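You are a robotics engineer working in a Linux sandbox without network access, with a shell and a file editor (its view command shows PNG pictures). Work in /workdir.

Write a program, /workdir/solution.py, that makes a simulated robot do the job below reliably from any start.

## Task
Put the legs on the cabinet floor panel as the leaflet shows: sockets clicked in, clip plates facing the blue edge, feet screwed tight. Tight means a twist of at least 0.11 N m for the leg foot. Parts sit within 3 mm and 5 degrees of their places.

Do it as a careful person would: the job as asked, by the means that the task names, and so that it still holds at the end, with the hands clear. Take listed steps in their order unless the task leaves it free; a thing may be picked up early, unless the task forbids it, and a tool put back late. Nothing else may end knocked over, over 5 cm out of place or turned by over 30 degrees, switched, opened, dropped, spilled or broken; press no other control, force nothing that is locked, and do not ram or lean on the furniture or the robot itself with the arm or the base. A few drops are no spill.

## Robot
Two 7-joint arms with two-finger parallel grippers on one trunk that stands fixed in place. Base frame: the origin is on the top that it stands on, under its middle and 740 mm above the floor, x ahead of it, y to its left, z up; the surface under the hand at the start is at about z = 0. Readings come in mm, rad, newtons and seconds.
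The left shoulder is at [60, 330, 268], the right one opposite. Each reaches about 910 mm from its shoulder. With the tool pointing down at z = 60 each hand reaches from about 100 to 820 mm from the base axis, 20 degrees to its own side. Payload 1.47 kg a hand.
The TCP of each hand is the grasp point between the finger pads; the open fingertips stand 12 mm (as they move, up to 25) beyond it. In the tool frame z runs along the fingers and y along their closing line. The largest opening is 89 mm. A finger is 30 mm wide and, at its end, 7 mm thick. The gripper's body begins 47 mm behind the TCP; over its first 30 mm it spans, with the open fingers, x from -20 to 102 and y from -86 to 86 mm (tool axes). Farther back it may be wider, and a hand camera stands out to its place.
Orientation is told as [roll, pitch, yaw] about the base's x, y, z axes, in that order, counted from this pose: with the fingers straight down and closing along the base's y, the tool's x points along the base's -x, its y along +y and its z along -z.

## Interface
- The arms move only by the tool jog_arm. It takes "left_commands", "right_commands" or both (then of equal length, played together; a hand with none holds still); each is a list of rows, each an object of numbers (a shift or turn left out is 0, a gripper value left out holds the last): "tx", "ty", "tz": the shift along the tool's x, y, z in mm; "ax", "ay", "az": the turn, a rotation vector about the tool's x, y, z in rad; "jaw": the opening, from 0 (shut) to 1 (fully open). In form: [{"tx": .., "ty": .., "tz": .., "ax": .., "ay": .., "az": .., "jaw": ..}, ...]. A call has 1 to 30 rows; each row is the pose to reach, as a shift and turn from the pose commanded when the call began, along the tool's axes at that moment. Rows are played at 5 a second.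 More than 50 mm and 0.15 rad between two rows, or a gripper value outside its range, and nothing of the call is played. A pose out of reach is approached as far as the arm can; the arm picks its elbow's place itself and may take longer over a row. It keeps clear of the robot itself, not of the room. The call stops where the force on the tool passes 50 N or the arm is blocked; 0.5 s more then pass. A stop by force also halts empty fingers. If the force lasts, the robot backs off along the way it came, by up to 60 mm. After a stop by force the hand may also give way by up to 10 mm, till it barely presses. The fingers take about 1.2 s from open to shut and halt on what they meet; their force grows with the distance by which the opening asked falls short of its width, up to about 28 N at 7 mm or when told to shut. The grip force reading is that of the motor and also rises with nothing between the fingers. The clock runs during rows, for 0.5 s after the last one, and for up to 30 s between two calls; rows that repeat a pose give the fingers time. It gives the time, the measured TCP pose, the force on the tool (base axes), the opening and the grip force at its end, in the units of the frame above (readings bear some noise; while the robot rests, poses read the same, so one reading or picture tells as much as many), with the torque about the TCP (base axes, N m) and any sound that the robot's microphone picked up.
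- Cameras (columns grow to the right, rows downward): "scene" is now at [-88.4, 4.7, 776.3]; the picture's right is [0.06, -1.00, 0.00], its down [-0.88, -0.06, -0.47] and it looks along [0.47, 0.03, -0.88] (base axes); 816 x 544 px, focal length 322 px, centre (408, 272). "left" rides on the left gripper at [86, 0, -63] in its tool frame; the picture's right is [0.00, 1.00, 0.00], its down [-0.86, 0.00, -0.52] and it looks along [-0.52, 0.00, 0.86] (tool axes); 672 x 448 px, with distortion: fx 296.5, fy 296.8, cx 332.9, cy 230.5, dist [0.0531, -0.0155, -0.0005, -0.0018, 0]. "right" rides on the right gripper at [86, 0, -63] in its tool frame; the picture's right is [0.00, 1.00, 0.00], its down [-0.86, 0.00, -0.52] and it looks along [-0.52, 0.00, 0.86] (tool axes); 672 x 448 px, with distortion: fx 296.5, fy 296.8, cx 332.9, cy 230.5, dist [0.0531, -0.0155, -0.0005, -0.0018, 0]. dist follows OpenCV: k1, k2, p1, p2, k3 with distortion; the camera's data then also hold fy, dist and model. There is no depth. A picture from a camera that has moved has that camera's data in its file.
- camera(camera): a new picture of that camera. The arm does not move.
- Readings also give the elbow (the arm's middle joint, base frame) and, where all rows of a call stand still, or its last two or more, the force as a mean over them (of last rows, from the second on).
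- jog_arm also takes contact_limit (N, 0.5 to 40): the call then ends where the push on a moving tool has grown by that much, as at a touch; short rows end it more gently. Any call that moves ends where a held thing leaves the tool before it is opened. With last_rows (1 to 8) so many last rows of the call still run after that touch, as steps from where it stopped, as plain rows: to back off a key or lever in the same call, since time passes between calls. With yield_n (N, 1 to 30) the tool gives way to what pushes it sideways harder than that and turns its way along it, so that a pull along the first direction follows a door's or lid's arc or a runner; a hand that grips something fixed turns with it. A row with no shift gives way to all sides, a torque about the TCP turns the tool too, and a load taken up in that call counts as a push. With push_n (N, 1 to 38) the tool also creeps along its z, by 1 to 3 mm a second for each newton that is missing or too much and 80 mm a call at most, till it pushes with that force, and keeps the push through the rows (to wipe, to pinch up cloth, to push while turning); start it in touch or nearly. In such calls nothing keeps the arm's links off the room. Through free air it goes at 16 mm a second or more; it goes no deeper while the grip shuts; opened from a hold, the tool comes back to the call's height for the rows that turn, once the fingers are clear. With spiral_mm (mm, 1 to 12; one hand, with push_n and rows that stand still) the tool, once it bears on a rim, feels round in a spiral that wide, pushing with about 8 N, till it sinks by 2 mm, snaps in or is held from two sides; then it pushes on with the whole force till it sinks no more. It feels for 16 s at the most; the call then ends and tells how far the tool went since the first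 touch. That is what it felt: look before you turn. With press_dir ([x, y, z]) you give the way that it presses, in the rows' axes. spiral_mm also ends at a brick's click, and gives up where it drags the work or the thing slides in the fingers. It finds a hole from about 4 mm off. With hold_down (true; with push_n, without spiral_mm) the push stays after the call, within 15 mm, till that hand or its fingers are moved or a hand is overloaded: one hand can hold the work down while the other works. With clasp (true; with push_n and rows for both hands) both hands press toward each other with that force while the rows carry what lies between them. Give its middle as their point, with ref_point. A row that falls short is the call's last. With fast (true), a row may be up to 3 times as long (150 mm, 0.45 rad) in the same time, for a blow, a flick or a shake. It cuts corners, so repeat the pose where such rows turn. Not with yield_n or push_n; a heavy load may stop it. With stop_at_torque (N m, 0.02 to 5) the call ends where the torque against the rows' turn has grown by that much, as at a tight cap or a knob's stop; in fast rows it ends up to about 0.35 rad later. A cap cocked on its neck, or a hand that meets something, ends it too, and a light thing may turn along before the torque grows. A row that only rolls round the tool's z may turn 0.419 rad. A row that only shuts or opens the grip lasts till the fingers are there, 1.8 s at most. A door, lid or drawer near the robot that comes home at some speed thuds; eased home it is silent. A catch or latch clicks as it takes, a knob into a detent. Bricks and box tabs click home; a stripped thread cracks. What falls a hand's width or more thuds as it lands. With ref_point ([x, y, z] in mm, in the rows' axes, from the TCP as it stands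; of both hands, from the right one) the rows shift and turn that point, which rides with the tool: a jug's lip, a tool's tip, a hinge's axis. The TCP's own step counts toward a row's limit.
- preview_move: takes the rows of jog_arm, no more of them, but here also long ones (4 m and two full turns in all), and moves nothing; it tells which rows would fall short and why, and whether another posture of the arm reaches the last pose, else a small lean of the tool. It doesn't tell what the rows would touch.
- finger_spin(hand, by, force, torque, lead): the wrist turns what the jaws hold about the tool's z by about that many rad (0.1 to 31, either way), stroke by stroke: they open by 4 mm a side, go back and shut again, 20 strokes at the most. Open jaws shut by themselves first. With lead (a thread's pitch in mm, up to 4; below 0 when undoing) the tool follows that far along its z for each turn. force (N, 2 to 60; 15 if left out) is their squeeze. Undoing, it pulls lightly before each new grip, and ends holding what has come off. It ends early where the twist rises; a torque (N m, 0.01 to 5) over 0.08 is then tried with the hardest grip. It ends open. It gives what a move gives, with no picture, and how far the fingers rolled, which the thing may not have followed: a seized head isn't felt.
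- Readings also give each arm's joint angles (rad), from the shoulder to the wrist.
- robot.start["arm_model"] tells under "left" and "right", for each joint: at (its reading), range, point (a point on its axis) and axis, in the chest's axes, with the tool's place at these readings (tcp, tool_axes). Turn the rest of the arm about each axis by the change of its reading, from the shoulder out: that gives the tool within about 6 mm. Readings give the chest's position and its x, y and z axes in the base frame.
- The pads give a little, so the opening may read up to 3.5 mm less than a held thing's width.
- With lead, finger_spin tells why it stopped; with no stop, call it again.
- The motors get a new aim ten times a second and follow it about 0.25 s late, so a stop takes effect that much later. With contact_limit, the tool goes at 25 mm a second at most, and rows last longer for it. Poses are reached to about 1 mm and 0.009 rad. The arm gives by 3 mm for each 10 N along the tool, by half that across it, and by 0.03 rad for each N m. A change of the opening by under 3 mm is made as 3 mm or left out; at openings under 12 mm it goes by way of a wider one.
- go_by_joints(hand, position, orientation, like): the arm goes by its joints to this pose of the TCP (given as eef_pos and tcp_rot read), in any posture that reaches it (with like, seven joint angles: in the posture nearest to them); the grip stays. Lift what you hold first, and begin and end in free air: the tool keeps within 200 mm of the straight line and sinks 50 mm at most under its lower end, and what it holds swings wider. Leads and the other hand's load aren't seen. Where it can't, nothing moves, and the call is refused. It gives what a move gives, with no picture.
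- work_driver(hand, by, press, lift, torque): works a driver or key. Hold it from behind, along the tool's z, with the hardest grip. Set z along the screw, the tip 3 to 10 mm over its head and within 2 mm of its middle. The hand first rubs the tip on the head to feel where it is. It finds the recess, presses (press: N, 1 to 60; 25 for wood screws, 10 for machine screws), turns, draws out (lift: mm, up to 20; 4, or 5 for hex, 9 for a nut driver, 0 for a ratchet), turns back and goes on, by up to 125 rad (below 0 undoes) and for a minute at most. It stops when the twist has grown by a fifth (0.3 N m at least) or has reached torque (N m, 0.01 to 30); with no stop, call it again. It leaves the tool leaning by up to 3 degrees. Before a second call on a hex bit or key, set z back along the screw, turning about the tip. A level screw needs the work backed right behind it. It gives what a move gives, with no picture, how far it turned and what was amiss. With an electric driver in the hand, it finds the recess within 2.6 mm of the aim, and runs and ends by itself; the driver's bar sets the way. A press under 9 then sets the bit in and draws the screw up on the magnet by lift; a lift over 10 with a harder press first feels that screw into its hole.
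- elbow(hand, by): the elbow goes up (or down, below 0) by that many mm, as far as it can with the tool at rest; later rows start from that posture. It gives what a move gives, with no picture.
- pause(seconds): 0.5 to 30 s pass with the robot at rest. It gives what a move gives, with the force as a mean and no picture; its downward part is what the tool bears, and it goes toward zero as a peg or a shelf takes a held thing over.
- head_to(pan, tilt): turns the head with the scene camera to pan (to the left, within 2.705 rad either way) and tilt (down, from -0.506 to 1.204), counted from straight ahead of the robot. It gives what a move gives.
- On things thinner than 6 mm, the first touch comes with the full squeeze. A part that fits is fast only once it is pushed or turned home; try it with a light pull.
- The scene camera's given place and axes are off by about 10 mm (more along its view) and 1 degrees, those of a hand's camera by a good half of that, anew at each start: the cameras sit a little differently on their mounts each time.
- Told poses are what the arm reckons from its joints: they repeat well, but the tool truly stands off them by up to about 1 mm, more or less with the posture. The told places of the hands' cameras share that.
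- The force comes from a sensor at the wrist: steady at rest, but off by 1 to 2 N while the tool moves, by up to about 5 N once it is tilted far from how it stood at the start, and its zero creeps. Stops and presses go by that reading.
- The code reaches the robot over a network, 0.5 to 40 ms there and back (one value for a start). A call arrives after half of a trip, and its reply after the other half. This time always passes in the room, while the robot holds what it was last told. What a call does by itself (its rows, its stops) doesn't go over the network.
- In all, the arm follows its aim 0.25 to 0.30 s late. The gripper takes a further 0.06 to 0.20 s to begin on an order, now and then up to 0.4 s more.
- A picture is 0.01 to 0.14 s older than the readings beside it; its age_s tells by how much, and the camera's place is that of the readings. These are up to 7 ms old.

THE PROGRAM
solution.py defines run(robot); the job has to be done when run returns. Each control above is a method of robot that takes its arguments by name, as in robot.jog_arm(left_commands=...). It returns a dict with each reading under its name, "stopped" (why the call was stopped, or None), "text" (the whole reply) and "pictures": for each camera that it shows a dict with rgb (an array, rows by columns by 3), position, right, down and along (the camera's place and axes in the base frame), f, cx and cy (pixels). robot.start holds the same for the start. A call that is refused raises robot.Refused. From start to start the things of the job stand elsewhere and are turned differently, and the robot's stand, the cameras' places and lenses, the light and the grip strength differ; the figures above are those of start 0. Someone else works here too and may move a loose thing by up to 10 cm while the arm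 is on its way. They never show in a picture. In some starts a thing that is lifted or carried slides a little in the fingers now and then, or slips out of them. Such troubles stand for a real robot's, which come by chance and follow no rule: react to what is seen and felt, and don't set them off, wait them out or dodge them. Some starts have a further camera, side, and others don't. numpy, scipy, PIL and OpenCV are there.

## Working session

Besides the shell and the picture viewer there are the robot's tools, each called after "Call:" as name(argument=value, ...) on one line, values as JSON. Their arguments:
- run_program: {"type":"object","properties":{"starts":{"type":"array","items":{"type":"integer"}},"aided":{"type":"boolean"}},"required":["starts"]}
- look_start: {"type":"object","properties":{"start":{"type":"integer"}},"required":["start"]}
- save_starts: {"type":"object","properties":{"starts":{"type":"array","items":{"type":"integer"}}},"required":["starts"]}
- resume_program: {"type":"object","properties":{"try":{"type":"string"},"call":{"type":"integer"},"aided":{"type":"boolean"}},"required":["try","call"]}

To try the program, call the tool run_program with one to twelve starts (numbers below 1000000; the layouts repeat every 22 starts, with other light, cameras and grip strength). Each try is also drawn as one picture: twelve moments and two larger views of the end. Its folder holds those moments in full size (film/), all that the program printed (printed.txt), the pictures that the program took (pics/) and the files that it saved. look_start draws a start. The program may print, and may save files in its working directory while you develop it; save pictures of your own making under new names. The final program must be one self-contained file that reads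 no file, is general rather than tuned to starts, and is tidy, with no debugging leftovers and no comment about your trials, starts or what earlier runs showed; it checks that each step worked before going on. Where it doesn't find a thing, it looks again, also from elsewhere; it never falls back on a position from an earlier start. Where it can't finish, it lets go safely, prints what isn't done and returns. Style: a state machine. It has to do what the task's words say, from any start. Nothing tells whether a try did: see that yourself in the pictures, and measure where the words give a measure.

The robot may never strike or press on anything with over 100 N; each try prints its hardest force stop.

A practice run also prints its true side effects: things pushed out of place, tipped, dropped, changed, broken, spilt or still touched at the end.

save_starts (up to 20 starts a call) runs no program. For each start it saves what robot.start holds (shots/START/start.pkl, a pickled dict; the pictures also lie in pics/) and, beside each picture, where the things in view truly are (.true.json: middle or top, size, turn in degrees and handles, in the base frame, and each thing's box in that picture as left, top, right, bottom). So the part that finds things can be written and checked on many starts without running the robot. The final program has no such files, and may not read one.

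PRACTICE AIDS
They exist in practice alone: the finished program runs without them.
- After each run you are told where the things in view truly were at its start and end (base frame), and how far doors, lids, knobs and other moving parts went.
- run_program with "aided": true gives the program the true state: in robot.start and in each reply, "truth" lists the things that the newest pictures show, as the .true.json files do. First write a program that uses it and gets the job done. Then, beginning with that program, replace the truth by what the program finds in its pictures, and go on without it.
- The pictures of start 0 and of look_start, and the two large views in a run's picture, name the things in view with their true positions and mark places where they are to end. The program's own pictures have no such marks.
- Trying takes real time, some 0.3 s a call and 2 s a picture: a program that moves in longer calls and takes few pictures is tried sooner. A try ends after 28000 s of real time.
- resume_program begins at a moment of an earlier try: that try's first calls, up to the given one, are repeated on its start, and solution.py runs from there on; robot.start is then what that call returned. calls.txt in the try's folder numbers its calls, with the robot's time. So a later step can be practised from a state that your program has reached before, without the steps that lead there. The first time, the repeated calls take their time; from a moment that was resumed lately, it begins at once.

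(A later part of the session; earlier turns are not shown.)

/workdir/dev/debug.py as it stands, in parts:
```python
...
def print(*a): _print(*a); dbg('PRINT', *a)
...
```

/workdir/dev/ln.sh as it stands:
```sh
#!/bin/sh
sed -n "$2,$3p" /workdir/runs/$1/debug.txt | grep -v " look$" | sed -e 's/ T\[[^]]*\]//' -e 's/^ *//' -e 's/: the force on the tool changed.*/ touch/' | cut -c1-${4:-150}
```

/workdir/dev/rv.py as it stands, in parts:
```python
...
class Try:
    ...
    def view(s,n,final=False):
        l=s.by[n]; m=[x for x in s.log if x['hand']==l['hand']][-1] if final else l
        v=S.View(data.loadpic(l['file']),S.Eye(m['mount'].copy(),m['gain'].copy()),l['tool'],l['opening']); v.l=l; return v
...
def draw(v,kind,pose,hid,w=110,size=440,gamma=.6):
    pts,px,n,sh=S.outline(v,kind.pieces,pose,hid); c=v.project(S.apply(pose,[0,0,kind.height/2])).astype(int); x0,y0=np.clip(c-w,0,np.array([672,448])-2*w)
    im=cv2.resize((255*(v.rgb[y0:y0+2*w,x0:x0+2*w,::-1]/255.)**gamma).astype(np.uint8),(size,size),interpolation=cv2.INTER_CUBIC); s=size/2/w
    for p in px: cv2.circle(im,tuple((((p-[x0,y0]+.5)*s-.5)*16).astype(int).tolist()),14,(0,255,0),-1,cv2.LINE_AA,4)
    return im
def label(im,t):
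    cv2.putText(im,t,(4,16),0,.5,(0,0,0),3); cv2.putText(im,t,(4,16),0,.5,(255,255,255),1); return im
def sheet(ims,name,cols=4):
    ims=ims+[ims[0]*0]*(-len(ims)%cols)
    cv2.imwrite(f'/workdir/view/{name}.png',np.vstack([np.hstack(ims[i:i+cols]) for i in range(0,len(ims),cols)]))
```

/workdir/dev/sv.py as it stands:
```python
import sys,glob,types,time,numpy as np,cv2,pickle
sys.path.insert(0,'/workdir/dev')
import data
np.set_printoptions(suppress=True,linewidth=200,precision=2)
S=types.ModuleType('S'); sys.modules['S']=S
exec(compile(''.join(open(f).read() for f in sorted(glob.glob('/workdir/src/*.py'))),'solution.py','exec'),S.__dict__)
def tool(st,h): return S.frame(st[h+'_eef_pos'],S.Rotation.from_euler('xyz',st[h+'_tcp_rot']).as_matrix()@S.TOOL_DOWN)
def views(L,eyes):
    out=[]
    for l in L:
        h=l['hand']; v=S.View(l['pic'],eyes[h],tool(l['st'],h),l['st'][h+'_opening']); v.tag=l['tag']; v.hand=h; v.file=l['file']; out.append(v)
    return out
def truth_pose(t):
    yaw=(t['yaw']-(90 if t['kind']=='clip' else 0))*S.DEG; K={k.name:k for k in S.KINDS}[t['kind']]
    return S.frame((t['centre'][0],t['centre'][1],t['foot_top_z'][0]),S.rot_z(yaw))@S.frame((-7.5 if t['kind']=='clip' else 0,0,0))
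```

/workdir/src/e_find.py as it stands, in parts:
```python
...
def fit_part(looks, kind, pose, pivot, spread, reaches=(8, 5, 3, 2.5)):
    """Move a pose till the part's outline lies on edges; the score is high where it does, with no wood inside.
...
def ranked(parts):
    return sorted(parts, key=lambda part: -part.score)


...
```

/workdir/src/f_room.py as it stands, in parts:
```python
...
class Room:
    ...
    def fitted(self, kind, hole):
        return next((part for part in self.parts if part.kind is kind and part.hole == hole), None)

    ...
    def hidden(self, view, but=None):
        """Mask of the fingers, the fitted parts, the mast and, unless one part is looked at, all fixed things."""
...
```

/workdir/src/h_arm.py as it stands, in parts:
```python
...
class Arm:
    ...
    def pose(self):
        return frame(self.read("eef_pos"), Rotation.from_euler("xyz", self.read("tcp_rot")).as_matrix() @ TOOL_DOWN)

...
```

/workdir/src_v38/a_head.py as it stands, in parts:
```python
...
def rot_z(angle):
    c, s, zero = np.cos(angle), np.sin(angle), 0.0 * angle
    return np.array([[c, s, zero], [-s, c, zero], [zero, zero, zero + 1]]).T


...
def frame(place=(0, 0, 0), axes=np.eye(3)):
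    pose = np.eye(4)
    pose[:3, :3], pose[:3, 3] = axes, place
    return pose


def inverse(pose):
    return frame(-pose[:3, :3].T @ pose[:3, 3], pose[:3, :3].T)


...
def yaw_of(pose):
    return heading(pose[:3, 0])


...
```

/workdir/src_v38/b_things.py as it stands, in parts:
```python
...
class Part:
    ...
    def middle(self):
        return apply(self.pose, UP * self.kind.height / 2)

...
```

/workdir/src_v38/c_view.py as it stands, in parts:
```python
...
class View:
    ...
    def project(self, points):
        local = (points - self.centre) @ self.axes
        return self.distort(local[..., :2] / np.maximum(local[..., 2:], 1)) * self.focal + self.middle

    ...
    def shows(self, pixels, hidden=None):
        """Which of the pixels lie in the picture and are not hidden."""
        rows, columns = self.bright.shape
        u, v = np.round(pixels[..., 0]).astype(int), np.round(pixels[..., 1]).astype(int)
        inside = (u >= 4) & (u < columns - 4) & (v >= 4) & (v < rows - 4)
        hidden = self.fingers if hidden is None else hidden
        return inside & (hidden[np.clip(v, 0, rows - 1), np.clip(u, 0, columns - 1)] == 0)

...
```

```bash
cd /workdir; cat src/g_body.py; grep -n "refused\|Refused\|PRINT" runs/040_start203/debug.txt | cut -c1-250; wc -l runs/040_start203/debug.txt; tail -40 runs/040_start203/debug.txt | cut -c1-220
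```

```text
# -------------------------------------------------------------------------- the arms' geometry

MIRROR = {"left": np.array([-1.0, 1, -1, 1, -1, 1, -1]), "right": np.ones(7)}
OUTWARD = {"left": 1, "right": -1}
JOINT_LOW = np.array([-2.9, -1.2, -2.9, 0.15, -2.9, -0.5, -2.9])
JOINT_HIGH = np.array([2.9, 1.9, 2.9, 3.14, 2.9, 2.9, 2.9])
UPPER_ARM, FOREARM, WRIST = np.array([[52.5, 0, 293], [-77.5, 0, 342.5], [-76, 0, 246.8]])
STRETCHED = np.arctan2(UPPER_ARM[0], UPPER_ARM[2]) - np.arctan2(FOREARM[0], FOREARM[2])   # the elbow's angle
SWINGS, BRANCHES = np.tile(np.arange(-46, 47) * DEG, 2), np.repeat([1, -1], 93)          # the postures tried
FULL_OPENING = 89.0
FLANGE_TURN = np.diag([-1.0, -1.0, 1.0])


def link_axes(hand, joints):
    """Axes of the shoulder, the upper arm, the forearm, the wrist and the tool."""
    q = joints * MIRROR[hand]
    upper = rot_z(q[0]) @ rot_y(q[1]) @ rot_z(q[2])
    fore = upper @ rot_y(q[3])
    wrist = fore @ rot_z(q[4]) @ rot_y(q[5])
    return rot_z(q[0]), upper, fore, wrist, wrist @ rot_z(q[6]) @ FLANGE_TURN


def tool_pose(hand, joints):
    _, upper, fore, wrist, tool = link_axes(hand, joints)
    return frame(SHOULDER[hand] + upper @ UPPER_ARM + fore @ FOREARM + wrist @ WRIST, tool)


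@np.errstate(invalid="ignore", divide="ignore")
def posture(hand, pose):
    """The joint angles with the least twist of the arm that reach the pose, or None."""
    flange = pose[:3, :3] @ FLANGE_TURN
    reach = flange.T @ (pose[:3, 3] - SHOULDER[hand])
    a, b = np.linalg.norm(UPPER_ARM), np.linalg.norm(FOREARM)
    q7 = wrap(np.pi - heading(reach) + SWINGS)
    x, y, z = (rot_z(q7) @ reach - WRIST).T
    q4 = STRETCHED + np.arccos((x * x + y * y + z * z - a * a - b * b) / (2 * a * b))
    span = (rot_y(-q4) @ UPPER_ARM + FOREARM).T
    q6 = wrap(BRANCHES * np.arccos(span[2] / np.hypot(x, z)) - np.arctan2(x, z))
    q5 = wrap(heading(span) - np.arctan2(y, x * np.cos(q6) + z * np.sin(q6)))
    upper = flange @ rot_z(-q7) @ rot_y(-q6) @ rot_z(-q5) @ rot_y(-q4)
    # With the upper arm upright, the first joint takes over the turn of the third.
    q3 = np.where(upper[:, 2, 2] > 0.9998, 0, np.arctan(-upper[:, 2, 1] / upper[:, 2, 0]))
    shoulder = upper @ rot_z(-q3)
    q1, q2 = np.arctan2(-shoulder[:, 0, 1], shoulder[:, 1, 1]), np.arctan2(-shoulder[:, 2, 0], shoulder[:, 2, 2])
    joints = np.c_[q1, q2, q3, q4, q5, q6, q7]
    allowed = ((joints > JOINT_LOW) & (joints < JOINT_HIGH)).all(1)
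    twist = np.where(allowed, q3 ** 2 + q5 ** 2 + (30 * shoulder[:, 2, 1]) ** 2, np.inf)
    return joints[twist.argmin()] * MIRROR[hand] if twist.min() < 0.8 else None


def balls(centres, radius):
    return np.c_[centres, np.full(len(centres), radius)]


@cache
def hand_balls(opening):
    """Balls (x, y, z, radius) that fill the gripper, in the tool frame; the bulky parts have some slack."""
    pad, tip = opening / 2, finger_reach(opening)
    sides = np.array([-1, 1])
    elbow = np.array([46 + 0.35 * opening, tip - 73 - 0.08 * opening])
    link = np.linspace((pad + 9, tip - 44), elbow, 4)
    return np.vstack([balls(block((-11.5, -4, 4, 11.5), sides * (pad + 3.5), (tip - 3.5,)), 3.6),
                      balls(block((-9, 0, 9), sides * (pad + 7), tip - np.array([15, 25, 35])), 7.5),
                      *[balls(block((-7, 7), sides * y, (z,)), 12) for y, z in link],
                      balls(block((0,), (-40, -14, 14, 40), (-72,)), 26),
                      balls(block((0,), (-25, 25), (-105, -130)), 37),
                      balls(block((0,), (0,), (-165, -200, -235)), 46),
                      balls([[94, 0, -80], [66, 0, -104], [-40, 0, -100]], 28)])


def arm_balls(hand, joints):
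    """Balls that fill the arm: first the column and the shoulder (6), then the upper arm (4), then the rest."""
    shoulder, upper, fore, wrist, _ = link_axes(hand, joints)
    root = SHOULDER[hand]
    elbow = root + upper @ UPPER_ARM
    knee, end = elbow + fore @ (FOREARM * (1, 0, 0.2)), elbow + fore @ FOREARM
    inner = root - 62 * OUTWARD[hand] * shoulder[:, 1]
    outward = OUTWARD[hand] * np.array([[-20.0], [20], [60]])
    return np.vstack([balls(np.linspace(root + (13, 0, -213), root, 5), 62), balls([inner], 66),
                      balls(np.linspace(inner, elbow, 6)[1:5], 55), balls(elbow + outward * fore[:, 1], 55),
                      balls(np.linspace(knee, end, 5)[:4], 52), balls(end + 0.7 * outward * wrist[:, 1], 50)])


def placed(pose, spheres):
    return np.c_[apply(pose, spheres[:, :3]), spheres[:, 3]]


def ball_gap(first, second):
    return (np.linalg.norm(first[:, None, :3] - second[:, :3], axis=-1) - first[:, 3:] - second[:, 3]).min()


def tool_axes(camera_heading, lean=0.0):
    """Fingers down with the camera toward this heading; a lean above 0 tips the camera's side down."""
    return rot_z(camera_heading + np.pi) @ TOOL_DOWN @ rot_y(-lean)


def station(hand, outward, radius, height, lean=0.0):
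    """A pose at this heading and distance from the arm's foot, with the camera on the far side."""
    angle = outward * OUTWARD[hand]
    return frame(SHOULDER[hand] * (1, 1, 0) + rot_z(angle) @ (radius, 0, height), tool_axes(angle, lean))


def parking(hand):
    return station(hand, 30 * DEG, 270, 350)


def lookout(hand, outward, radius=330):
    """A pose from which the camera looks straight down."""
    return station(hand, outward, radius, 400, -28 * DEG)


@cache
def parked_balls(hand):
    pose = parking(hand)
    return np.vstack([arm_balls(hand, posture(hand, pose)), placed(pose, hand_balls(FULL_OPENING))])


484:PRINT Setback: go_by_joints was refused: it found no way there; nothing moved
980:PRINT Not done: clip 1
980 runs/040_start203/debug.txt
   736 t1389 r jog1  [394.6 -19.6 150.4] [0.0 -0.1 20.3] F[-0.3 -0.7 2.6] T[-0.01 0.05 0.01] op53.2  
   737 t1396 r jog18 stop0.26 [394.7 -19.1 150.2] [-0.2 -0.1 -4.9] F[0.0 -1.3 3.0] T[0.11 -0.01 0.18] op53.2  
   738 t1397 r jog2  [394.7 -19.0 150.1] [-0.2 0.0 -5.2] F[0.7 0.1 2.4] T[0.16 -0.05 0.19] op53.2  
   739 t1398 r jog2  [394.2 -18.9 150.1] [-0.2 -0.2 -6.0] F[1.0 -0.1 2.7] T[0.22 -0.05 0.19] op53.2  
   740 t1399 r jog2  [394.1 -19.0 150.2] [-0.2 -0.2 -6.0] F[0.8 0.1 2.8] T[0.19 -0.08 0.19] op53.2  
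   741 t1400 r jog2  [394.5 -19.3 150.2] [-0.1 -0.1 -6.9] F[-0.2 -0.4 3.3] T[0.24 0.01 0.19] op53.2  
   742 t1401 r jog2  [394.4 -19.0 150.2] [-0.3 -0.1 -7.5] F[0.0 -0.3 3.2] T[0.21 0.06 0.20] op53.2  
   743 t1402 r jog2  [394.4 -18.9 150.2] [-0.3 -0.2 -7.5] F[0.0 -0.4 3.0] T[0.21 0.05 0.20] op53.2  
   744 t1403 r jog2  [394.8 -19.3 150.1] [-0.2 0.1 -8.4] F[0.7 -0.1 2.6] T[0.24 -0.05 0.20] op53.2  
   745 t1404 r jog2  [394.3 -19.1 150.1] [-0.3 -0.2 -8.6] F[0.9 -0.2 2.7] T[0.24 -0.08 0.19] op53.2  
   746 t1405 r jog2  [394.6 -19.3 150.0] [-0.2 0.0 -9.3] F[-0.1 -0.5 3.1] T[0.24 0.04 0.20] op53.2  
   747 t1406 r jog2  [394.5 -19.0 150.1] [-0.3 -0.1 -10.0] F[-0.1 -0.5 3.3] T[0.23 0.03 0.20] op53.2  
   748 t1406 r jog2  [394.5 -19.6 150.0] [0.0 -0.1 -10.2] F[-0.3 -0.3 3.4] T[0.14 -0.03 0.20] op53.2  
   749 t1408 r jog2  [394.4 -19.3 150.0] [-0.2 -0.1 -10.9] F[-0.3 0.0 3.4] T[0.18 0.00 0.20] op53.2  
   750 t1409 r jog2  [394.3 -19.7 150.0] [0.0 -0.1 -11.6] F[0.5 0.6 2.9] T[0.19 -0.10 0.02] op53.2  
   751 t1410 r jog2  [394.7 -19.4 150.0] [-0.2 0.1 -11.8] F[0.2 0.1 3.0] T[0.25 -0.16 0.17] op53.2  
   752 t1411 r jog2  [394.5 -19.1 150.0] [-0.3 -0.1 -12.4] F[-0.1 -0.8 3.3] T[0.31 -0.04 0.28] op53.2  
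   753 t1412 r jog1  [394.5 -19.0 148.9] [-0.3 -0.1 -12.9] F[-0.2 -0.3 0.3] T[0.02 -0.04 -0.01] op64.8  
   754 t1413 r jog4  [394.4 -19.2 239.3] [-0.6 -0.1 -12.9] F[-0.1 -0.2 0.0] T[0.01 -0.03 0.00] op64.8  
== check cpu58
   755 look
  panel [0.02, -0.19, 0.0] -0.01
  fitted foot 3 s0.94 off [0.1, -0.0, -0.2] [0.0, 0.1, -0.0]
== choose cpu58
  loose []
== review cpu58
   756 t1414 r jog1  [394.1 -18.9 239.3] [-0.7 0.0 -12.9] F[-0.2 -0.1 -0.3] T[0.00 -0.04 0.00] op88.8  
   757 t1418 r go_  [293.4 -465.0 350.3] [0.1 0.1 150.0] F[0.0 -0.4 0.2] T[0.05 -0.01 -0.01] op88.8  
   758 t1420 l jog1  [293.3 465.0 350.2] [0.2 0.1 -150.1] F[0.0 0.3 -0.3] T[-0.04 0.00 0.02] op88.8  
   759 t1422 l go_  [225.4 223.8 188.2] [-0.2 -15.3 90.0] F[0.2 -0.0 0.0] T[0.03 0.02 0.00] op88.8  
== check cpu59
   760 look
  panel [-0.04, -0.03, 0.0] 0.03
  fitted clip 0 s0.69 off [-0.8, -0.1, -1.1] [0.0, -0.2, 10.0]
== trim cpu59
== regrip cpu60
== finish cpu60
   761 t1423 l jog1  [225.5 223.6 188.7] [-0.2 -15.1 90.2] F[0.2 0.1 0.1] T[0.00 0.02 0.00] op88.8  
   762 t1426 l go_  [293.6 465.3 350.3] [0.1 -0.2 -149.7] F[0.1 0.2 0.1] T[-0.02 0.00 0.01] op88.8  
PRINT Not done: clip 1
```

View /workdir/runs/040_start203/film.png

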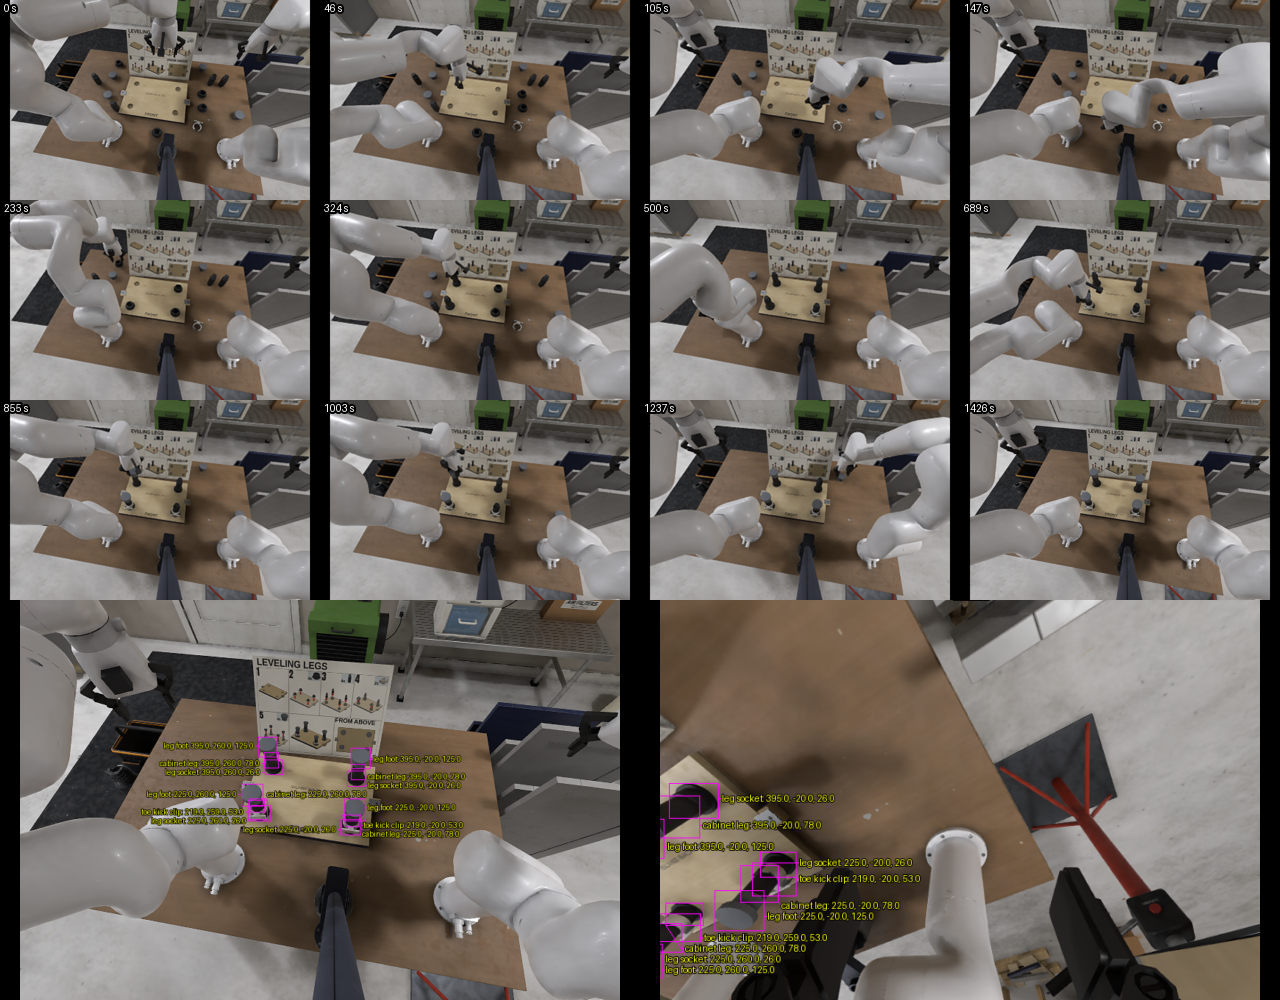

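```bash
cd /workdir; grep -n "fitted clip\|fitted foot\|fitted leg\|fitted socket\|== trim" runs/040_start203/debug.txt | cut -c1-120; for d in runs/040_* runs/039_* runs/038_* runs/037_* runs/036_*; do echo -n "$d: "; grep "fitted clip" $d/debug.txt | sed -e 's/.*clip \([01]\).*, \([-0-9.]*\)\]$/\1:\2/' | tr '\n' ' '; echo; done
```

```text
95:  fitted socket 1 s1.00 off [-0.0, -0.1, -0.3] [0.1, -0.0, 59.6]
142:  fitted socket 3 s1.00 off [0.2, -0.0, -0.3] [0.0, 0.1, 3.1]
187:  fitted socket 0 s0.97 off [0.1, 0.1, -0.4] [0.2, 0.2, 49.3]
230:  fitted socket 2 s1.00 off [-0.2, 0.2, 0.0] [-0.1, -0.0, 63.8]
251:  fitted socket 0 s1.00 off [-0.3, -0.3, 0.2] [0.2, -0.2, 0.3]
265:  fitted leg 0 s0.98 off [-0.1, -0.1, 0.4] [0.1, -0.1, 0.0]
286:  fitted socket 2 s1.00 off [0.2, 0.0, 0.5] [-0.0, 0.2, 0.3]
300:  fitted leg 2 s0.76 off [0.1, 0.1, 1.3] [-0.1, 0.4, 0.0]
325:  fitted socket 1 s1.00 off [-0.0, -0.1, -0.3] [0.0, -0.0, -0.2]
339:  fitted leg 1 s0.95 off [0.0, 0.1, 0.1] [-0.1, 0.1, 0.0]
388:  fitted socket 3 s1.00 off [-0.2, -0.2, 0.7] [0.0, -0.2, 88.7]
399:  fitted leg 3 s0.75 off [-0.1, -0.0, 0.7] [-0.1, -0.2, 0.0]
435:  fitted clip 1 s0.59 off [-0.8, -0.3, 1.5] [-0.0, -0.2, 1.1]
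531:  fitted clip 0 s0.66 off [0.1, -0.2, -0.3] [0.0, 0.1, 0.6]
639:  fitted foot 0 s0.98 off [0.1, -0.0, 0.3] [0.0, 0.1, -0.0]
756:  fitted foot 2 s0.84 off [0.2, 0.0, 0.2] [-0.0, 0.1, -0.0]
848:  fitted foot 1 s0.90 off [0.1, 0.0, -0.0] [-0.0, 0.1, -0.0]
963:  fitted foot 3 s0.94 off [0.1, -0.0, -0.2] [0.0, 0.1, -0.0]
974:  fitted clip 0 s0.69 off [-0.8, -0.1, -1.1] [0.0, -0.2, 10.0]
975:== trim cpu59
runs/040_start200: 1:4.6 1:-0.0 0:2.4 0:-0.3 0:-0.5 1:-1.3 
runs/040_start203: 1:1.1 0:0.6 0:10.0 
runs/040_start204: 1:3.6 1:0.2 0:-1.2 0:2.4 1:0.2 
runs/040_start205: 0:0.1 1:-1.3 0:0.3 1:-2.8 
runs/040_start206: 0:-0.5 1:-0.5 0:-0.0 1:-0.7 
runs/040_start207: 0:-3.8 0:0.4 1:3.4 1:-1.1 0:0.4 1:-2.1 
runs/040_start209: 1:1.3 0:-2.1 0:-1.2 0:-0.4 1:1.1 
runs/040_start211: 0:3.0 0:-2.5 1:-1.9 0:-1.9 1:-1.5 
runs/040_start212: 0:1.0 1:-3.0 1:-0.1 0:0.5 1:-0.2 
runs/040_start213: 0:0.6 1:0.2 0:3.2 0:-0.2 1:-1.1 
runs/040_start214: 1:1.2 0:1.6 0:0.7 1:0.8 
runs/040_start216: 1:0.2 0:0.8 0:0.6 1:0.0 
runs/039_start145: 0:1.4 1:-5.0 1:3.0 1:0.1 0:-3.3 0:0.2 1:-1.6 
runs/039_start154: 1:2.2 1:0.3 0:19.7 0:40.2 0:-0.1 0:0.2 0:2.5 1:-0.0 
runs/039_start157: 0:1.3 1:-2.3 1:-0.3 0:0.5 1:-1.2 
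runs/039_start163: 
runs/039_start164: 0:2.9 0:0.3 1:-3.3 1:-1.6 0:0.0 1:-1.5 
runs/039_start174: 
runs/039_start180: 0:0.3 1:-1.0 1:37.4 1:-43.4 1:7.3 1:0.4 0:-5.1 0:0.8 1:-0.2 
runs/039_start181: 1:1.8 0:29.6 0:-6.4 0:15.1 0:-2.7 0:0.6 
runs/039_start182: 
runs/039_start183: 0:2.0 1:-1.9 0:0.9 1:39.0 1:0.3 
runs/039_start187: 1:-2.8 1:-0.4 
runs/039_start189: 
runs/038_start144: 1:-2.9 1:-1.1 0:4.5 0:-0.4 0:-0.8 1:-1.7 
runs/038_start145: 
runs/038_start154: 
runs/038_start157: 
runs/038_start162: 0:-5.8 0:1.0 1:-2.5 1:1.1 0:0.2 1:-0.5 
runs/038_start163: 1:2.7 1:-0.7 0:-27.1 0:43.7 0:0.2 0:-3.4 0:-0.4 0:-0.2 1:-0.8 
runs/038_start164: 1:-1.7 
runs/038_start165: 
runs/038_start171: 0:2.0 0:0.1 1:1.4 0:0.8 1:0.6 
runs/038_start173: 0:0.1 1:5.9 1:-0.3 
runs/038_start174: 1:-0.4 
runs/038_start175: 0:-2.1 0:0.2 1:-2.4 1:1.0 0:-0.7 1:0.9 
runs/037_start133: 1:-2.8 1:-0.5 0:0.1 0:0.4 1:-1.4 
runs/037_start134: 1:-2.1 1:-0.7 0:-4.2 0:-0.5 0:-0.5 1:-0.9 
runs/037_start137: 0:-0.1 1:0.3 0:-0.1 1:0.3 
runs/037_start138: 1:-1.3 0:5.3 0:0.1 0:0.3 1:-1.3 
runs/037_start139: 1:-0.4 0:2.3 0:-0.6 0:-0.1 1:-0.2 
runs/037_start143: 1:-2.5 1:-0.8 0:-0.4 0:-0.0 1:-2.4 
runs/037_start144: 
runs/037_start145: 0:-1.6 
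runs/037_start146: 1:-4.3 1:0.4 0:1.3 0:0.3 1:-0.5 
runs/037_start147: 0:9.6 0:-0.5 1:-1.4 0:-0.3 1:-2.0 
runs/037_start148: 1:1.7 0:0.1 0:0.9 1:1.3 
runs/037_start150: 0:0.3 1:-1.1 0:0.0 1:-1.5 
runs/036_start114: 0:-1.5 1:5.1 1:-0.2 0:-0.5 1:-0.5 
runs/036_start116: 1:-0.9 0:0.5 0:0.3 1:-2.3 
runs/036_start117: 0:2.7 0:-1.1 1:-1.7 0:-0.8 1:-2.0 
runs/036_start121: 1:0.9 0:-1.0 
```

```bash
cd /workdir; dev/ln.sh 040_start203 476 640 130
```

```text
343 t546 r jog7 cont6 [302.2 120.8 51.6] [0.0 -29.9 -13.7] F[-0.2 0.3 0.2] op61.9  
344 t548 r jog1  [302.0 120.8 51.7] [0.0 -29.9 -13.6] F[-0.1 -0.1 0.5] op46.4  
345 t549 r jog5  [265.0 129.9 140.8] [-0.1 -29.9 -13.6] F[-0.2 0.2 -0.1] op46.4  
load clip s0.42 in tool [6.5, 0.28, 33.37] ax[-28.5, -0.0] yaw-163.5 moved [0.2, 0.4, 0.5] [0.0, -0.0, 1.7]
== aim cpu42
347 t552 r jog7  [329.1 66.5 271.1] [-0.1 -29.9 -13.7] F[-0.4 0.3 -0.1] op46.4  
348 t552 r go_  [329.1 66.5 271.1] [-0.1 -29.9 -13.7] F[-0.4 0.3 -0.1] op46.4  
PRINT Setback: go_by_joints was refused: it found no way there; nothing moved
== recover cpu42
joints right [1.107, -0.063, 0.084, 2.07, -0.572, 1.126, -1.463]
349 t552 r jog1  [328.9 66.8 271.1] [0.0 -29.9 -13.6] F[-0.3 0.2 -0.2] op46.4  
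== aim cpu43
== put_down cpu43
350 t557 r go_  [352.9 144.1 141.3] [-0.2 -29.9 -150.7] F[0.2 -0.7 0.7] op46.4  
load clip s0.56 in tool [6.96, -0.26, 33.62] ax[-28.6, 0.0] yaw-165.9 moved [-0.1, -0.6, -0.4] [-0.0, 0.1, 2.1]
352 t561 r jog4 cont8 [319.7 124.1 76.5] [0.1 -30.1 -152.6] F[0.0 -0.6 0.8] op46.4  
353 t562 r jog5 cont4 [319.7 124.2 58.2] [0.1 -30.1 -152.6] F[0.3 0.0 -0.4] op46.4  
354 t565 r jog14 cont2.5 [320.1 124.6 51.8] [0.1 -30.1 -152.6] F[0.2 0.2 0.4] op46.4 stopped in row 10 (right hand) touch
355 t566 r jog1  [320.1 124.6 51.8] [0.1 -30.1 -152.6] F[0.2 0.0 -0.1] op58.3  
356 t567 r jog5  [364.0 147.3 137.4] [0.1 -30.1 -152.6] F[0.1 -0.3 -0.1] op58.3  
== choose cpu44
loose [('f', 276.0, 418.0, 1.0), ('f', 433.0, 439.0, 1.0), ('f', 265.0, -392.0, 1.0), ('f', 604.0, -178.0, 0.9), ('c', 310.0, 120.
== pick cpu45 right clip [310.3, 120.1, 19.0] hole 0 lean 30 room 16 op 62
357 t569 r jog1  [363.5 147.4 138.6] [0.1 -30.1 -152.6] F[0.2 -0.6 -0.2] op61.6  
358 t570 r go_  [371.3 119.0 138.8] [0.0 -30.1 179.0] F[-0.2 0.3 -0.1] op61.6  
360 t574 r jog3 cont8 [334.5 118.3 73.5] [0.1 -29.9 175.7] F[0.1 -0.3 0.3] op61.6  
362 t575 r jog1  [334.8 118.0 73.6] [0.1 -29.9 174.7] F[0.0 0.0 0.1] op61.6  
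363 t577 r jog7 cont6 [323.2 118.7 51.3] [0.2 -30.0 174.7] F[0.1 -0.2 0.0] op61.6  
364 t579 r jog1  [323.2 118.7 51.4] [0.1 -30.0 174.7] F[-0.1 -0.2 0.3] op46.8  
365 t581 r jog6  [359.8 115.3 141.4] [0.2 -30.0 174.7] F[0.2 -0.3 -0.7] op46.8  
load clip s0.76 in tool [4.9, -0.2, 34.41] ax[-28.7, 0.1] yaw160.3 moved [0.2, -0.3, 0.2] [0.0, 0.1, 1.0]
== aim cpu45
367 t582 r jog1  [359.7 114.7 166.1] [0.2 -30.0 174.7] F[0.0 -0.3 -0.4] op46.8  
368 t584 r go_  [238.2 256.2 213.2] [0.1 -30.0 162.7] F[-0.1 0.1 0.0] op46.8  
load clip s0.26 in tool [4.88, -0.45, 34.41] ax[-28.7, 0.1] yaw160.8 moved [-0.1, -0.2, 0.0] [0.0, 0.0, -0.5]
panel [-0.24, -0.03, 0.01] -0.02
== insert cpu45
370 t587 r jog2 cont8 [237.2 255.9 170.3] [0.1 -30.1 163.2] F[0.0 -0.3 -0.3] op46.8  
371 t590 r jog10 cont3 [237.1 256.1 142.1] [0.1 -30.1 163.2] F[0.3 0.4 0.0] op46.8  
372 t595 r jog23 cont2.5 [237.3 256.0 119.8] [0.1 -30.1 163.2] F[-0.4 -0.4 -0.7] op46.8  
373 t600 r jog23 cont2.5 [236.9 255.7 97.1] [0.1 -30.1 163.2] F[-0.6 -0.7 -0.2] op46.8  
374 t605 r jog23 cont2.5 [237.1 256.2 75.5] [0.1 -30.1 163.2] F[-0.3 -0.6 0.5] op46.8 stopped in row 23 (right hand) touch
375 t607 r jog3  [237.1 256.2 75.5] [0.0 -30.1 163.2] F[0.4 -1.4 3.4] op46.8  
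== let_go cpu45
376 t608 r jog1  [237.1 255.8 73.1] [0.0 -30.1 163.2] F[-0.6 -0.9 -0.3] op56.9  
377 t609 r jog4  [236.9 255.4 163.6] [0.0 -30.0 163.2] F[-0.4 -0.2 -0.5] op56.9  
== check cpu45
panel [-0.03, 0.19, 0.0] -0.04
fitted clip 0 s0.66 off [0.1, -0.2, -0.3] [0.0, 0.1, 0.6]
== choose cpu46
loose [('f', 276.0, 418.0, 1.0), ('f', 433.0, 439.0, 1.0), ('f', 265.0, -392.0, 1.0), ('f', 604.0, -178.0, 0.9)]
379 t613 r jog1  [236.9 255.6 163.3] [0.0 -30.1 163.2] F[-0.3 -0.5 -0.7] op88.8  
380 t616 r go_  [294.0 -465.6 349.8] [-0.1 0.0 150.3] F[-0.3 -0.2 -0.3] op88.8  
== pick cpu48 left foot [276.4, 417.8, 0.0] hole 0 lean 0 room 17 op 67
381 t617 l jog1  [293.6 464.7 349.9] [-0.1 0.1 -149.8] F[-0.8 0.1 -0.1] op66.8  
382 t618 l go_  [276.0 417.6 142.8] [-0.1 -0.2 -160.0] F[-0.5 0.2 -0.3] op66.8  
384 t622 l jog4 cont8 [277.1 417.8 67.2] [0.1 0.2 -159.9] F[-0.6 0.2 0.1] op66.8  
386 t623 l jog1  [277.1 417.8 67.4] [0.1 0.2 -159.9] F[-0.4 0.2 0.0] op66.8  
387 t624 l jog2  [276.0 418.9 67.5] [0.1 0.2 -159.9] F[-0.7 0.1 0.1] op66.8  
388 t625 l jog2  [275.1 417.4 67.3] [0.1 0.2 -159.9] F[-0.8 0.2 0.2] op66.8  
389 t626 l jog2  [276.2 417.8 67.5] [0.1 0.2 -159.9] F[-0.8 0.2 0.1] op66.8  
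390 t628 l jog7 cont6 [276.0 418.4 42.9] [0.1 0.2 -159.9] F[-0.2 -0.3 0.0] op66.8  
391 t630 l jog1  [276.0 418.4 43.1] [0.1 0.2 -159.9] F[-0.1 -0.2 0.3] op53.5  
392 t631 l jog5  [276.1 418.4 143.6] [0.1 0.2 -159.9] F[-0.1 -0.2 -0.7] op53.5  
load foot s0.83 in tool [0.01, -0.24, 43.19] ax[0.2, 0.1] yaw20.1 moved [-0.3, 0.1, -0.1] [-0.0, 0.0, -0.0]
== aim cpu48
394 t633 l go_  [224.8 259.7 249.2] [0.2 0.2 124.9] F[-0.2 -0.2 -0.7] op53.5  
load foot s0.83 in tool [0.05, -0.26, 42.92] ax[0.2, 0.1] yaw20.1 moved [0.0, 0.0, 0.3] [-0.0, 0.0, -0.0]
panel [0.22, 0.0, -0.0] 0.01
== insert cpu49
396 t637 l jog3 cont8 [225.6 261.1 177.7] [0.2 0.2 125.0] F[0.3 -0.2 -1.2] op53.5  
397 t638 l jog2  [225.8 260.0 177.7] [0.2 0.2 125.0] F[0.0 0.1 -0.7] op53.5  
398 t641 l jog16 cont4 [225.7 259.9 162.4] [0.2 0.1 125.0] F[-0.1 0.0 0.3] op53.5  
399 t643 l jog15 cont4 [226.0 260.0 157.9] [0.2 0.2 125.0] F[-0.3 0.0 1.2] op53.5 stopped in row 6 (left hand) touch
400 t644 l jog3  [226.4 259.8 157.9] [0.3 0.1 125.0] F[-1.9 0.4 6.8] op53.5  
== start_thread cpu49
401 t645 l jog2  [225.7 259.7 157.9] [0.0 0.2 125.0] F[0.6 0.3 3.4] op53.5  
402 t646 l jog1  [225.7 259.7 156.3] [0.0 0.2 125.0] F[0.1 -0.1 0.6] op65.2  
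== screw cpu49
403 t647 l jog1  [225.4 259.5 158.4] [0.0 0.3 125.0] F[0.0 -0.2 0.2] op65.2  
404 t650 l jog13  [225.4 260.3 157.9] [0.0 0.3 -145.2] F[0.0 0.1 0.6] op65.2  
405 t651 l jog2  [225.4 259.2 157.7] [0.0 0.3 -145.3] F[0.0 -0.2 0.4] op65.2  
406 t652 l jog2  [225.3 260.2 157.6] [0.1 0.2 -145.3] F[0.0 -0.3 0.5] op65.2  
407 t654 l jog1  [225.3 260.2 157.8] [0.0 0.3 -145.3] F[0.1 -0.3 0.3] op53.5  
408 t658 l jog18 stop0.26 [225.9 260.4 156.8] [0.3 0.4 87.3] F[-0.7 -0.2 2.8] op53.5  
409 t660 l jog6 stop0.26 [224.9 260.4 156.5] [-0.1 0.3 42.3] F[0.0 -0.1 0.1] op53.5  
410 t661 l jog1  [224.9 260.3 156.5] [-0.1 0.3 42.2] F[-0.1 0.0 -0.3] op65.2  
411 t666 l jog18  [225.2 260.3 156.4] [-0.3 0.3 169.7] F[0.0 0.5 0.1] op65.2  
412 t667 l jog7  [225.5 259.8 156.3] [0.1 0.1 -145.1] F[-0.1 0.0 -0.2] op65.2  
413 t669 l jog1  [225.6 259.8 156.4] [0.2 0.0 -145.1] F[-0.1 0.1 0.7] op53.2  
414 t674 l jog18 stop0.26 [225.4 260.6 155.4] [0.6 0.4 87.3] F[-0.9 0.1 0.3] op53.2  
415 t676 l jog7 stop0.26 [224.8 260.2 154.9] [0.1 0.0 35.1] F[-1.4 0.4 0.3] op53.2  
416 t677 l jog1  [225.7 260.4 154.9] [-0.1 -0.5 35.1] F[0.2 -0.1 0.6] op64.8  
417 t681 l jog18  [225.0 259.9 154.7] [0.1 0.2 162.8] F[0.1 0.1 0.0] op64.8  
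418 t683 l jog7  [225.3 260.0 155.7] [0.2 0.0 -145.6] F[0.2 -0.1 0.1] op64.8  
419 t685 l jog1  [225.5 259.9 155.8] [0.2 0.0 -145.5] F[-0.3 0.6 2.5] op52.8  
420 t690 l jog18 stop0.26 [225.7 260.2 154.6] [0.4 0.0 87.1] F[-0.1 0.6 3.2] op52.8  
421 t691 l jog6 stop0.26 [225.7 260.8 154.5] [0.0 0.3 42.0] F[-0.6 0.7 5.2] op52.8  
422 t693 l jog1  [225.5 260.8 154.5] [0.1 0.3 41.9] F[0.4 0.2 0.5] op64.8  
423 t697 l jog18  [225.2 259.9 150.7] [0.1 0.2 169.5] F[-0.2 0.0 0.1] op64.8  
424 t699 l jog7  [225.0 259.9 153.6] [0.4 0.6 -145.1] F[0.0 0.8 0.2] op64.8  
425 t701 l jog1  [225.1 259.3 153.9] [0.3 0.6 -145.1] F[-0.1 0.4 0.3] op53.5  
426 t705 l jog18 stop0.26 [224.8 260.4 153.0] [0.3 0.5 87.3] F[-1.6 -0.6 0.5] op53.5  
427 t707 l jog6 stop0.26 [225.7 260.7 152.5] [0.4 0.5 42.6] F[-1.7 -0.9 2.7] op53.5  
428 t708 l jog1  [226.8 260.7 151.1] [0.1 0.0 42.6] F[-0.3 -0.5 0.0] op65.2  
429 t712 l jog18  [224.6 259.5 152.3] [0.1 0.1 170.2] F[-0.2 -0.2 -0.2] op65.2  
430 t714 l jog6  [225.3 260.3 152.6] [0.2 0.3 -145.3] F[-0.2 -0.5 0.3] op65.2  
431 t716 l jog1  [225.3 260.3 152.7] [0.2 0.3 -145.3] F[0.2 -0.0 0.3] op53.5  
432 t720 l jog18 stop0.26 [225.8 259.9 151.7] [0.4 0.3 87.3] F[-0.7 0.6 3.0] op53.5  
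433 t722 l jog6 stop0.26 [225.7 260.2 151.4] [0.2 0.5 42.0] F[-1.9 -0.0 3.7] op53.5  
434 t723 l jog1  [225.6 260.2 151.3] [0.2 0.5 41.9] F[0.0 0.4 -0.2] op65.2  
435 t728 l jog18  [224.9 260.3 149.2] [-0.3 0.9 169.6] F[0.1 -0.0 -0.3] op65.2  
436 t729 l jog7  [225.4 260.2 150.6] [0.1 -0.1 -145.1] F[-0.1 -0.0 -0.4] op65.2  
437 t731 l jog1  [225.4 260.3 150.7] [0.2 -0.1 -145.1] F[-0.1 -0.1 0.2] op52.8  
438 t736 l jog18 stop0.26 [225.3 260.1 150.5] [0.2 0.0 -170.3] F[0.6 0.0 0.2] op52.8  
439 t740 l jog18 stop0.26 [225.2 259.8 150.2] [0.1 0.1 162.4] F[-1.0 0.2 0.0] op52.8  
440 t745 l jog18 stop0.26 [224.7 260.1 150.1] [0.1 0.5 135.2] F[-1.7 -0.9 0.3] op52.8  
441 t749 l jog18 stop0.26 [225.7 259.7 149.8] [0.2 0.1 108.3] F[-2.7 -0.5 0.1] op52.8  
442 t753 l jog18 stop0.26 [225.5 260.2 149.6] [0.1 0.2 81.5] F[-1.5 -1.8 0.3] op52.8  
443 t757 l jog18 stop0.26 [225.4 260.5 149.3] [-0.1 0.3 54.4] F[-1.3 -0.3 0.7] op52.8  
444 t760 l jog13 stop0.26 [225.6 260.7 149.2] [0.1 0.3 34.8] F[-1.3 -2.4 0.4] op52.8  
445 t762 l jog1  [225.8 260.7 149.3] [0.2 -0.2 34.8] F[0.0 -0.2 0.0] op64.3  
446 t766 l jog18  [225.0 260.2 148.3] [0.3 0.0 162.4] F[0.2 0.2 0.0] op64.3  
447 t768 l jog8  [226.0 260.1 149.8] [0.1 0.5 -145.1] F[0.1 -0.1 0.2] op64.8  
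448 t769 l jog2  [225.0 260.0 149.7] [0.1 0.5 -145.2] F[0.2 0.0 -0.1] op64.8  
449 t771 l jog1  [225.0 259.9 149.9] [0.1 0.5 -145.2] F[-0.3 0.0 0.2] op52.8  
450 t775 l jog18 stop0.26 [225.2 260.0 149.7] [0.0 0.2 -170.1] F[-0.9 0.5 3.2] op52.8  
451 t776 l jog2  [225.2 259.9 149.7] [0.0 0.2 -170.9] F[-0.8 0.3 3.3] op52.8  
452 t777 l jog2  [225.1 260.1 149.7] [0.1 0.2 -171.4] F[-1.2 0.5 3.5] op52.8  
453 t778 l jog2  [225.2 260.0 149.7] [0.0 0.2 -171.6] F[-1.0 0.1 3.5] op52.8  
454 t779 l jog2  [225.2 260.0 149.7] [0.0 0.2 -172.4] F[-1.3 -0.1 3.4] op52.8  
455 t780 l jog2  [225.3 260.0 149.7] [0.0 0.2 -172.6] F[-1.2 0.1 3.5] op52.8  
456 t781 l jog2  [225.3 260.0 149.7] [0.0 0.2 -173.3] F[-1.4 -0.2 3.4] op52.8  
457 t782 l jog2  [225.4 260.0 149.7] [0.0 0.1 -174.0] F[-1.1 0.1 3.2] op52.8  
458 t782 l jog2  [225.4 260.0 149.7] [0.0 0.1 -174.2] F[-1.0 0.1 3.0] op52.8  
459 t784 l jog2  [225.5 260.0 149.7] [0.0 0.1 -174.9] F[-1.4 0.2 3.0] op52.8  
460 t784 l jog2  [225.5 260.0 149.7] [0.0 0.1 -175.0] F[-1.4 0.1 3.2] op52.8  
461 t785 l jog2  [225.5 260.1 149.7] [0.0 0.0 -175.7] F[-1.4 0.1 3.4] op52.8  
462 t786 l jog2  [225.5 260.1 149.7] [0.0 0.0 -176.1] F[-1.0 0.3 3.2] op52.8  
463 t787 l jog2  [225.5 260.0 149.7] [0.0 0.0 -176.8] F[-1.2 0.3 3.3] op52.8  
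464 t788 l jog2  [225.5 259.9 149.7] [-0.1 0.0 -177.1] F[-1.4 0.5 3.4] op52.8  
465 t789 l jog2  [225.5 260.2 149.7] [0.1 0.0 -177.8] F[-1.4 1.7 3.5] op52.8  
466 t790 l jog2  [225.5 260.1 149.7] [0.0 0.0 -178.2] F[-1.2 0.5 3.4] op52.8  
467 t791 l jog2  [225.5 259.9 149.7] [0.0 0.0 -179.0] F[-1.0 0.6 3.4] op52.8  
468 t792 l jog2  [225.5 259.9 149.7] [0.0 0.0 -179.0] F[-1.0 0.6 3.6] op52.8  
469 t793 l jog2  [225.5 259.9 149.7] [-0.1 0.0 -179.6] F[-0.9 0.2 3.1] op52.8  
470 t794 l jog2  [225.4 260.3 149.7] [0.2 0.1 -179.9] F[-1.2 0.9 3.4] op52.8  
471 t795 l jog1  [225.5 260.3 148.5] [0.2 0.1 179.6] F[0.0 -0.2 -0.1] op64.8  
472 t797 l jog4  [225.2 260.6 238.5] [0.2 0.1 179.6] F[0.0 -0.2 0.2] op64.8  
== check cpu49
panel [0.22, 0.17, -0.0] 0.02
fitted foot 0 s0.98 off [0.1, -0.0, 0.3] [0.0, 0.1, -0.0]
== choose cpu49
```

```bash
cd /workdir/dev; cat > t104.py <<'E'
from rv import *
T=Try(sys.argv[1]); hole=int(sys.argv[2]); n0=int(sys.argv[3]); ims=[]
for l in T.log:
    if l['n']<n0: continue
    room=T.room(l['n']); c=room.fitted(S.CLIP,hole)
    if c is None: continue
    v=T.view(l['n'],True); hid=room.hidden(v,c)
    if not v.shows(v.project(c.middle()[None]),v.fingers*0)[0]: continue
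    fits=[S.fit_part([(v,hid)],S.CLIP,p,p,(0.8,0.8,2,0.01,0.01,0.2)) for p in (c.pose@S.frame(axes=S.rot_z(y*S.DEG)) for y in (0,12,-12))]
    f=S.ranked(fits)[0]; y=S.yaw_of(S.inverse(c.pose)@f.pose)/S.DEG
    print(l['n'],l['hand'],round(f.score,2),round(f.shown,2),round(y,1))
    ims.append(label(draw(v,S.CLIP,f.pose,hid,w=70,size=320),f"{l['n']} {y:.1f}"))
sheet(ims[:12],'a')
E
python3 t104.py 040_start203 0 376
```

```text
378 right 0.66 0.63 0.6
383 left 0.29 0.23 0.1
393 left 0.32 0.28 1.4
395 left 0.69 0.44 -0.4
473 left 0.74 0.29 10.9
476 left 0.27 0.32 11.0
484 left 0.06 0.22 -0.8
487 left 0.58 0.42 10.9
577 left 0.47 0.31 -11.0
760 left 0.69 0.54 10.1
```

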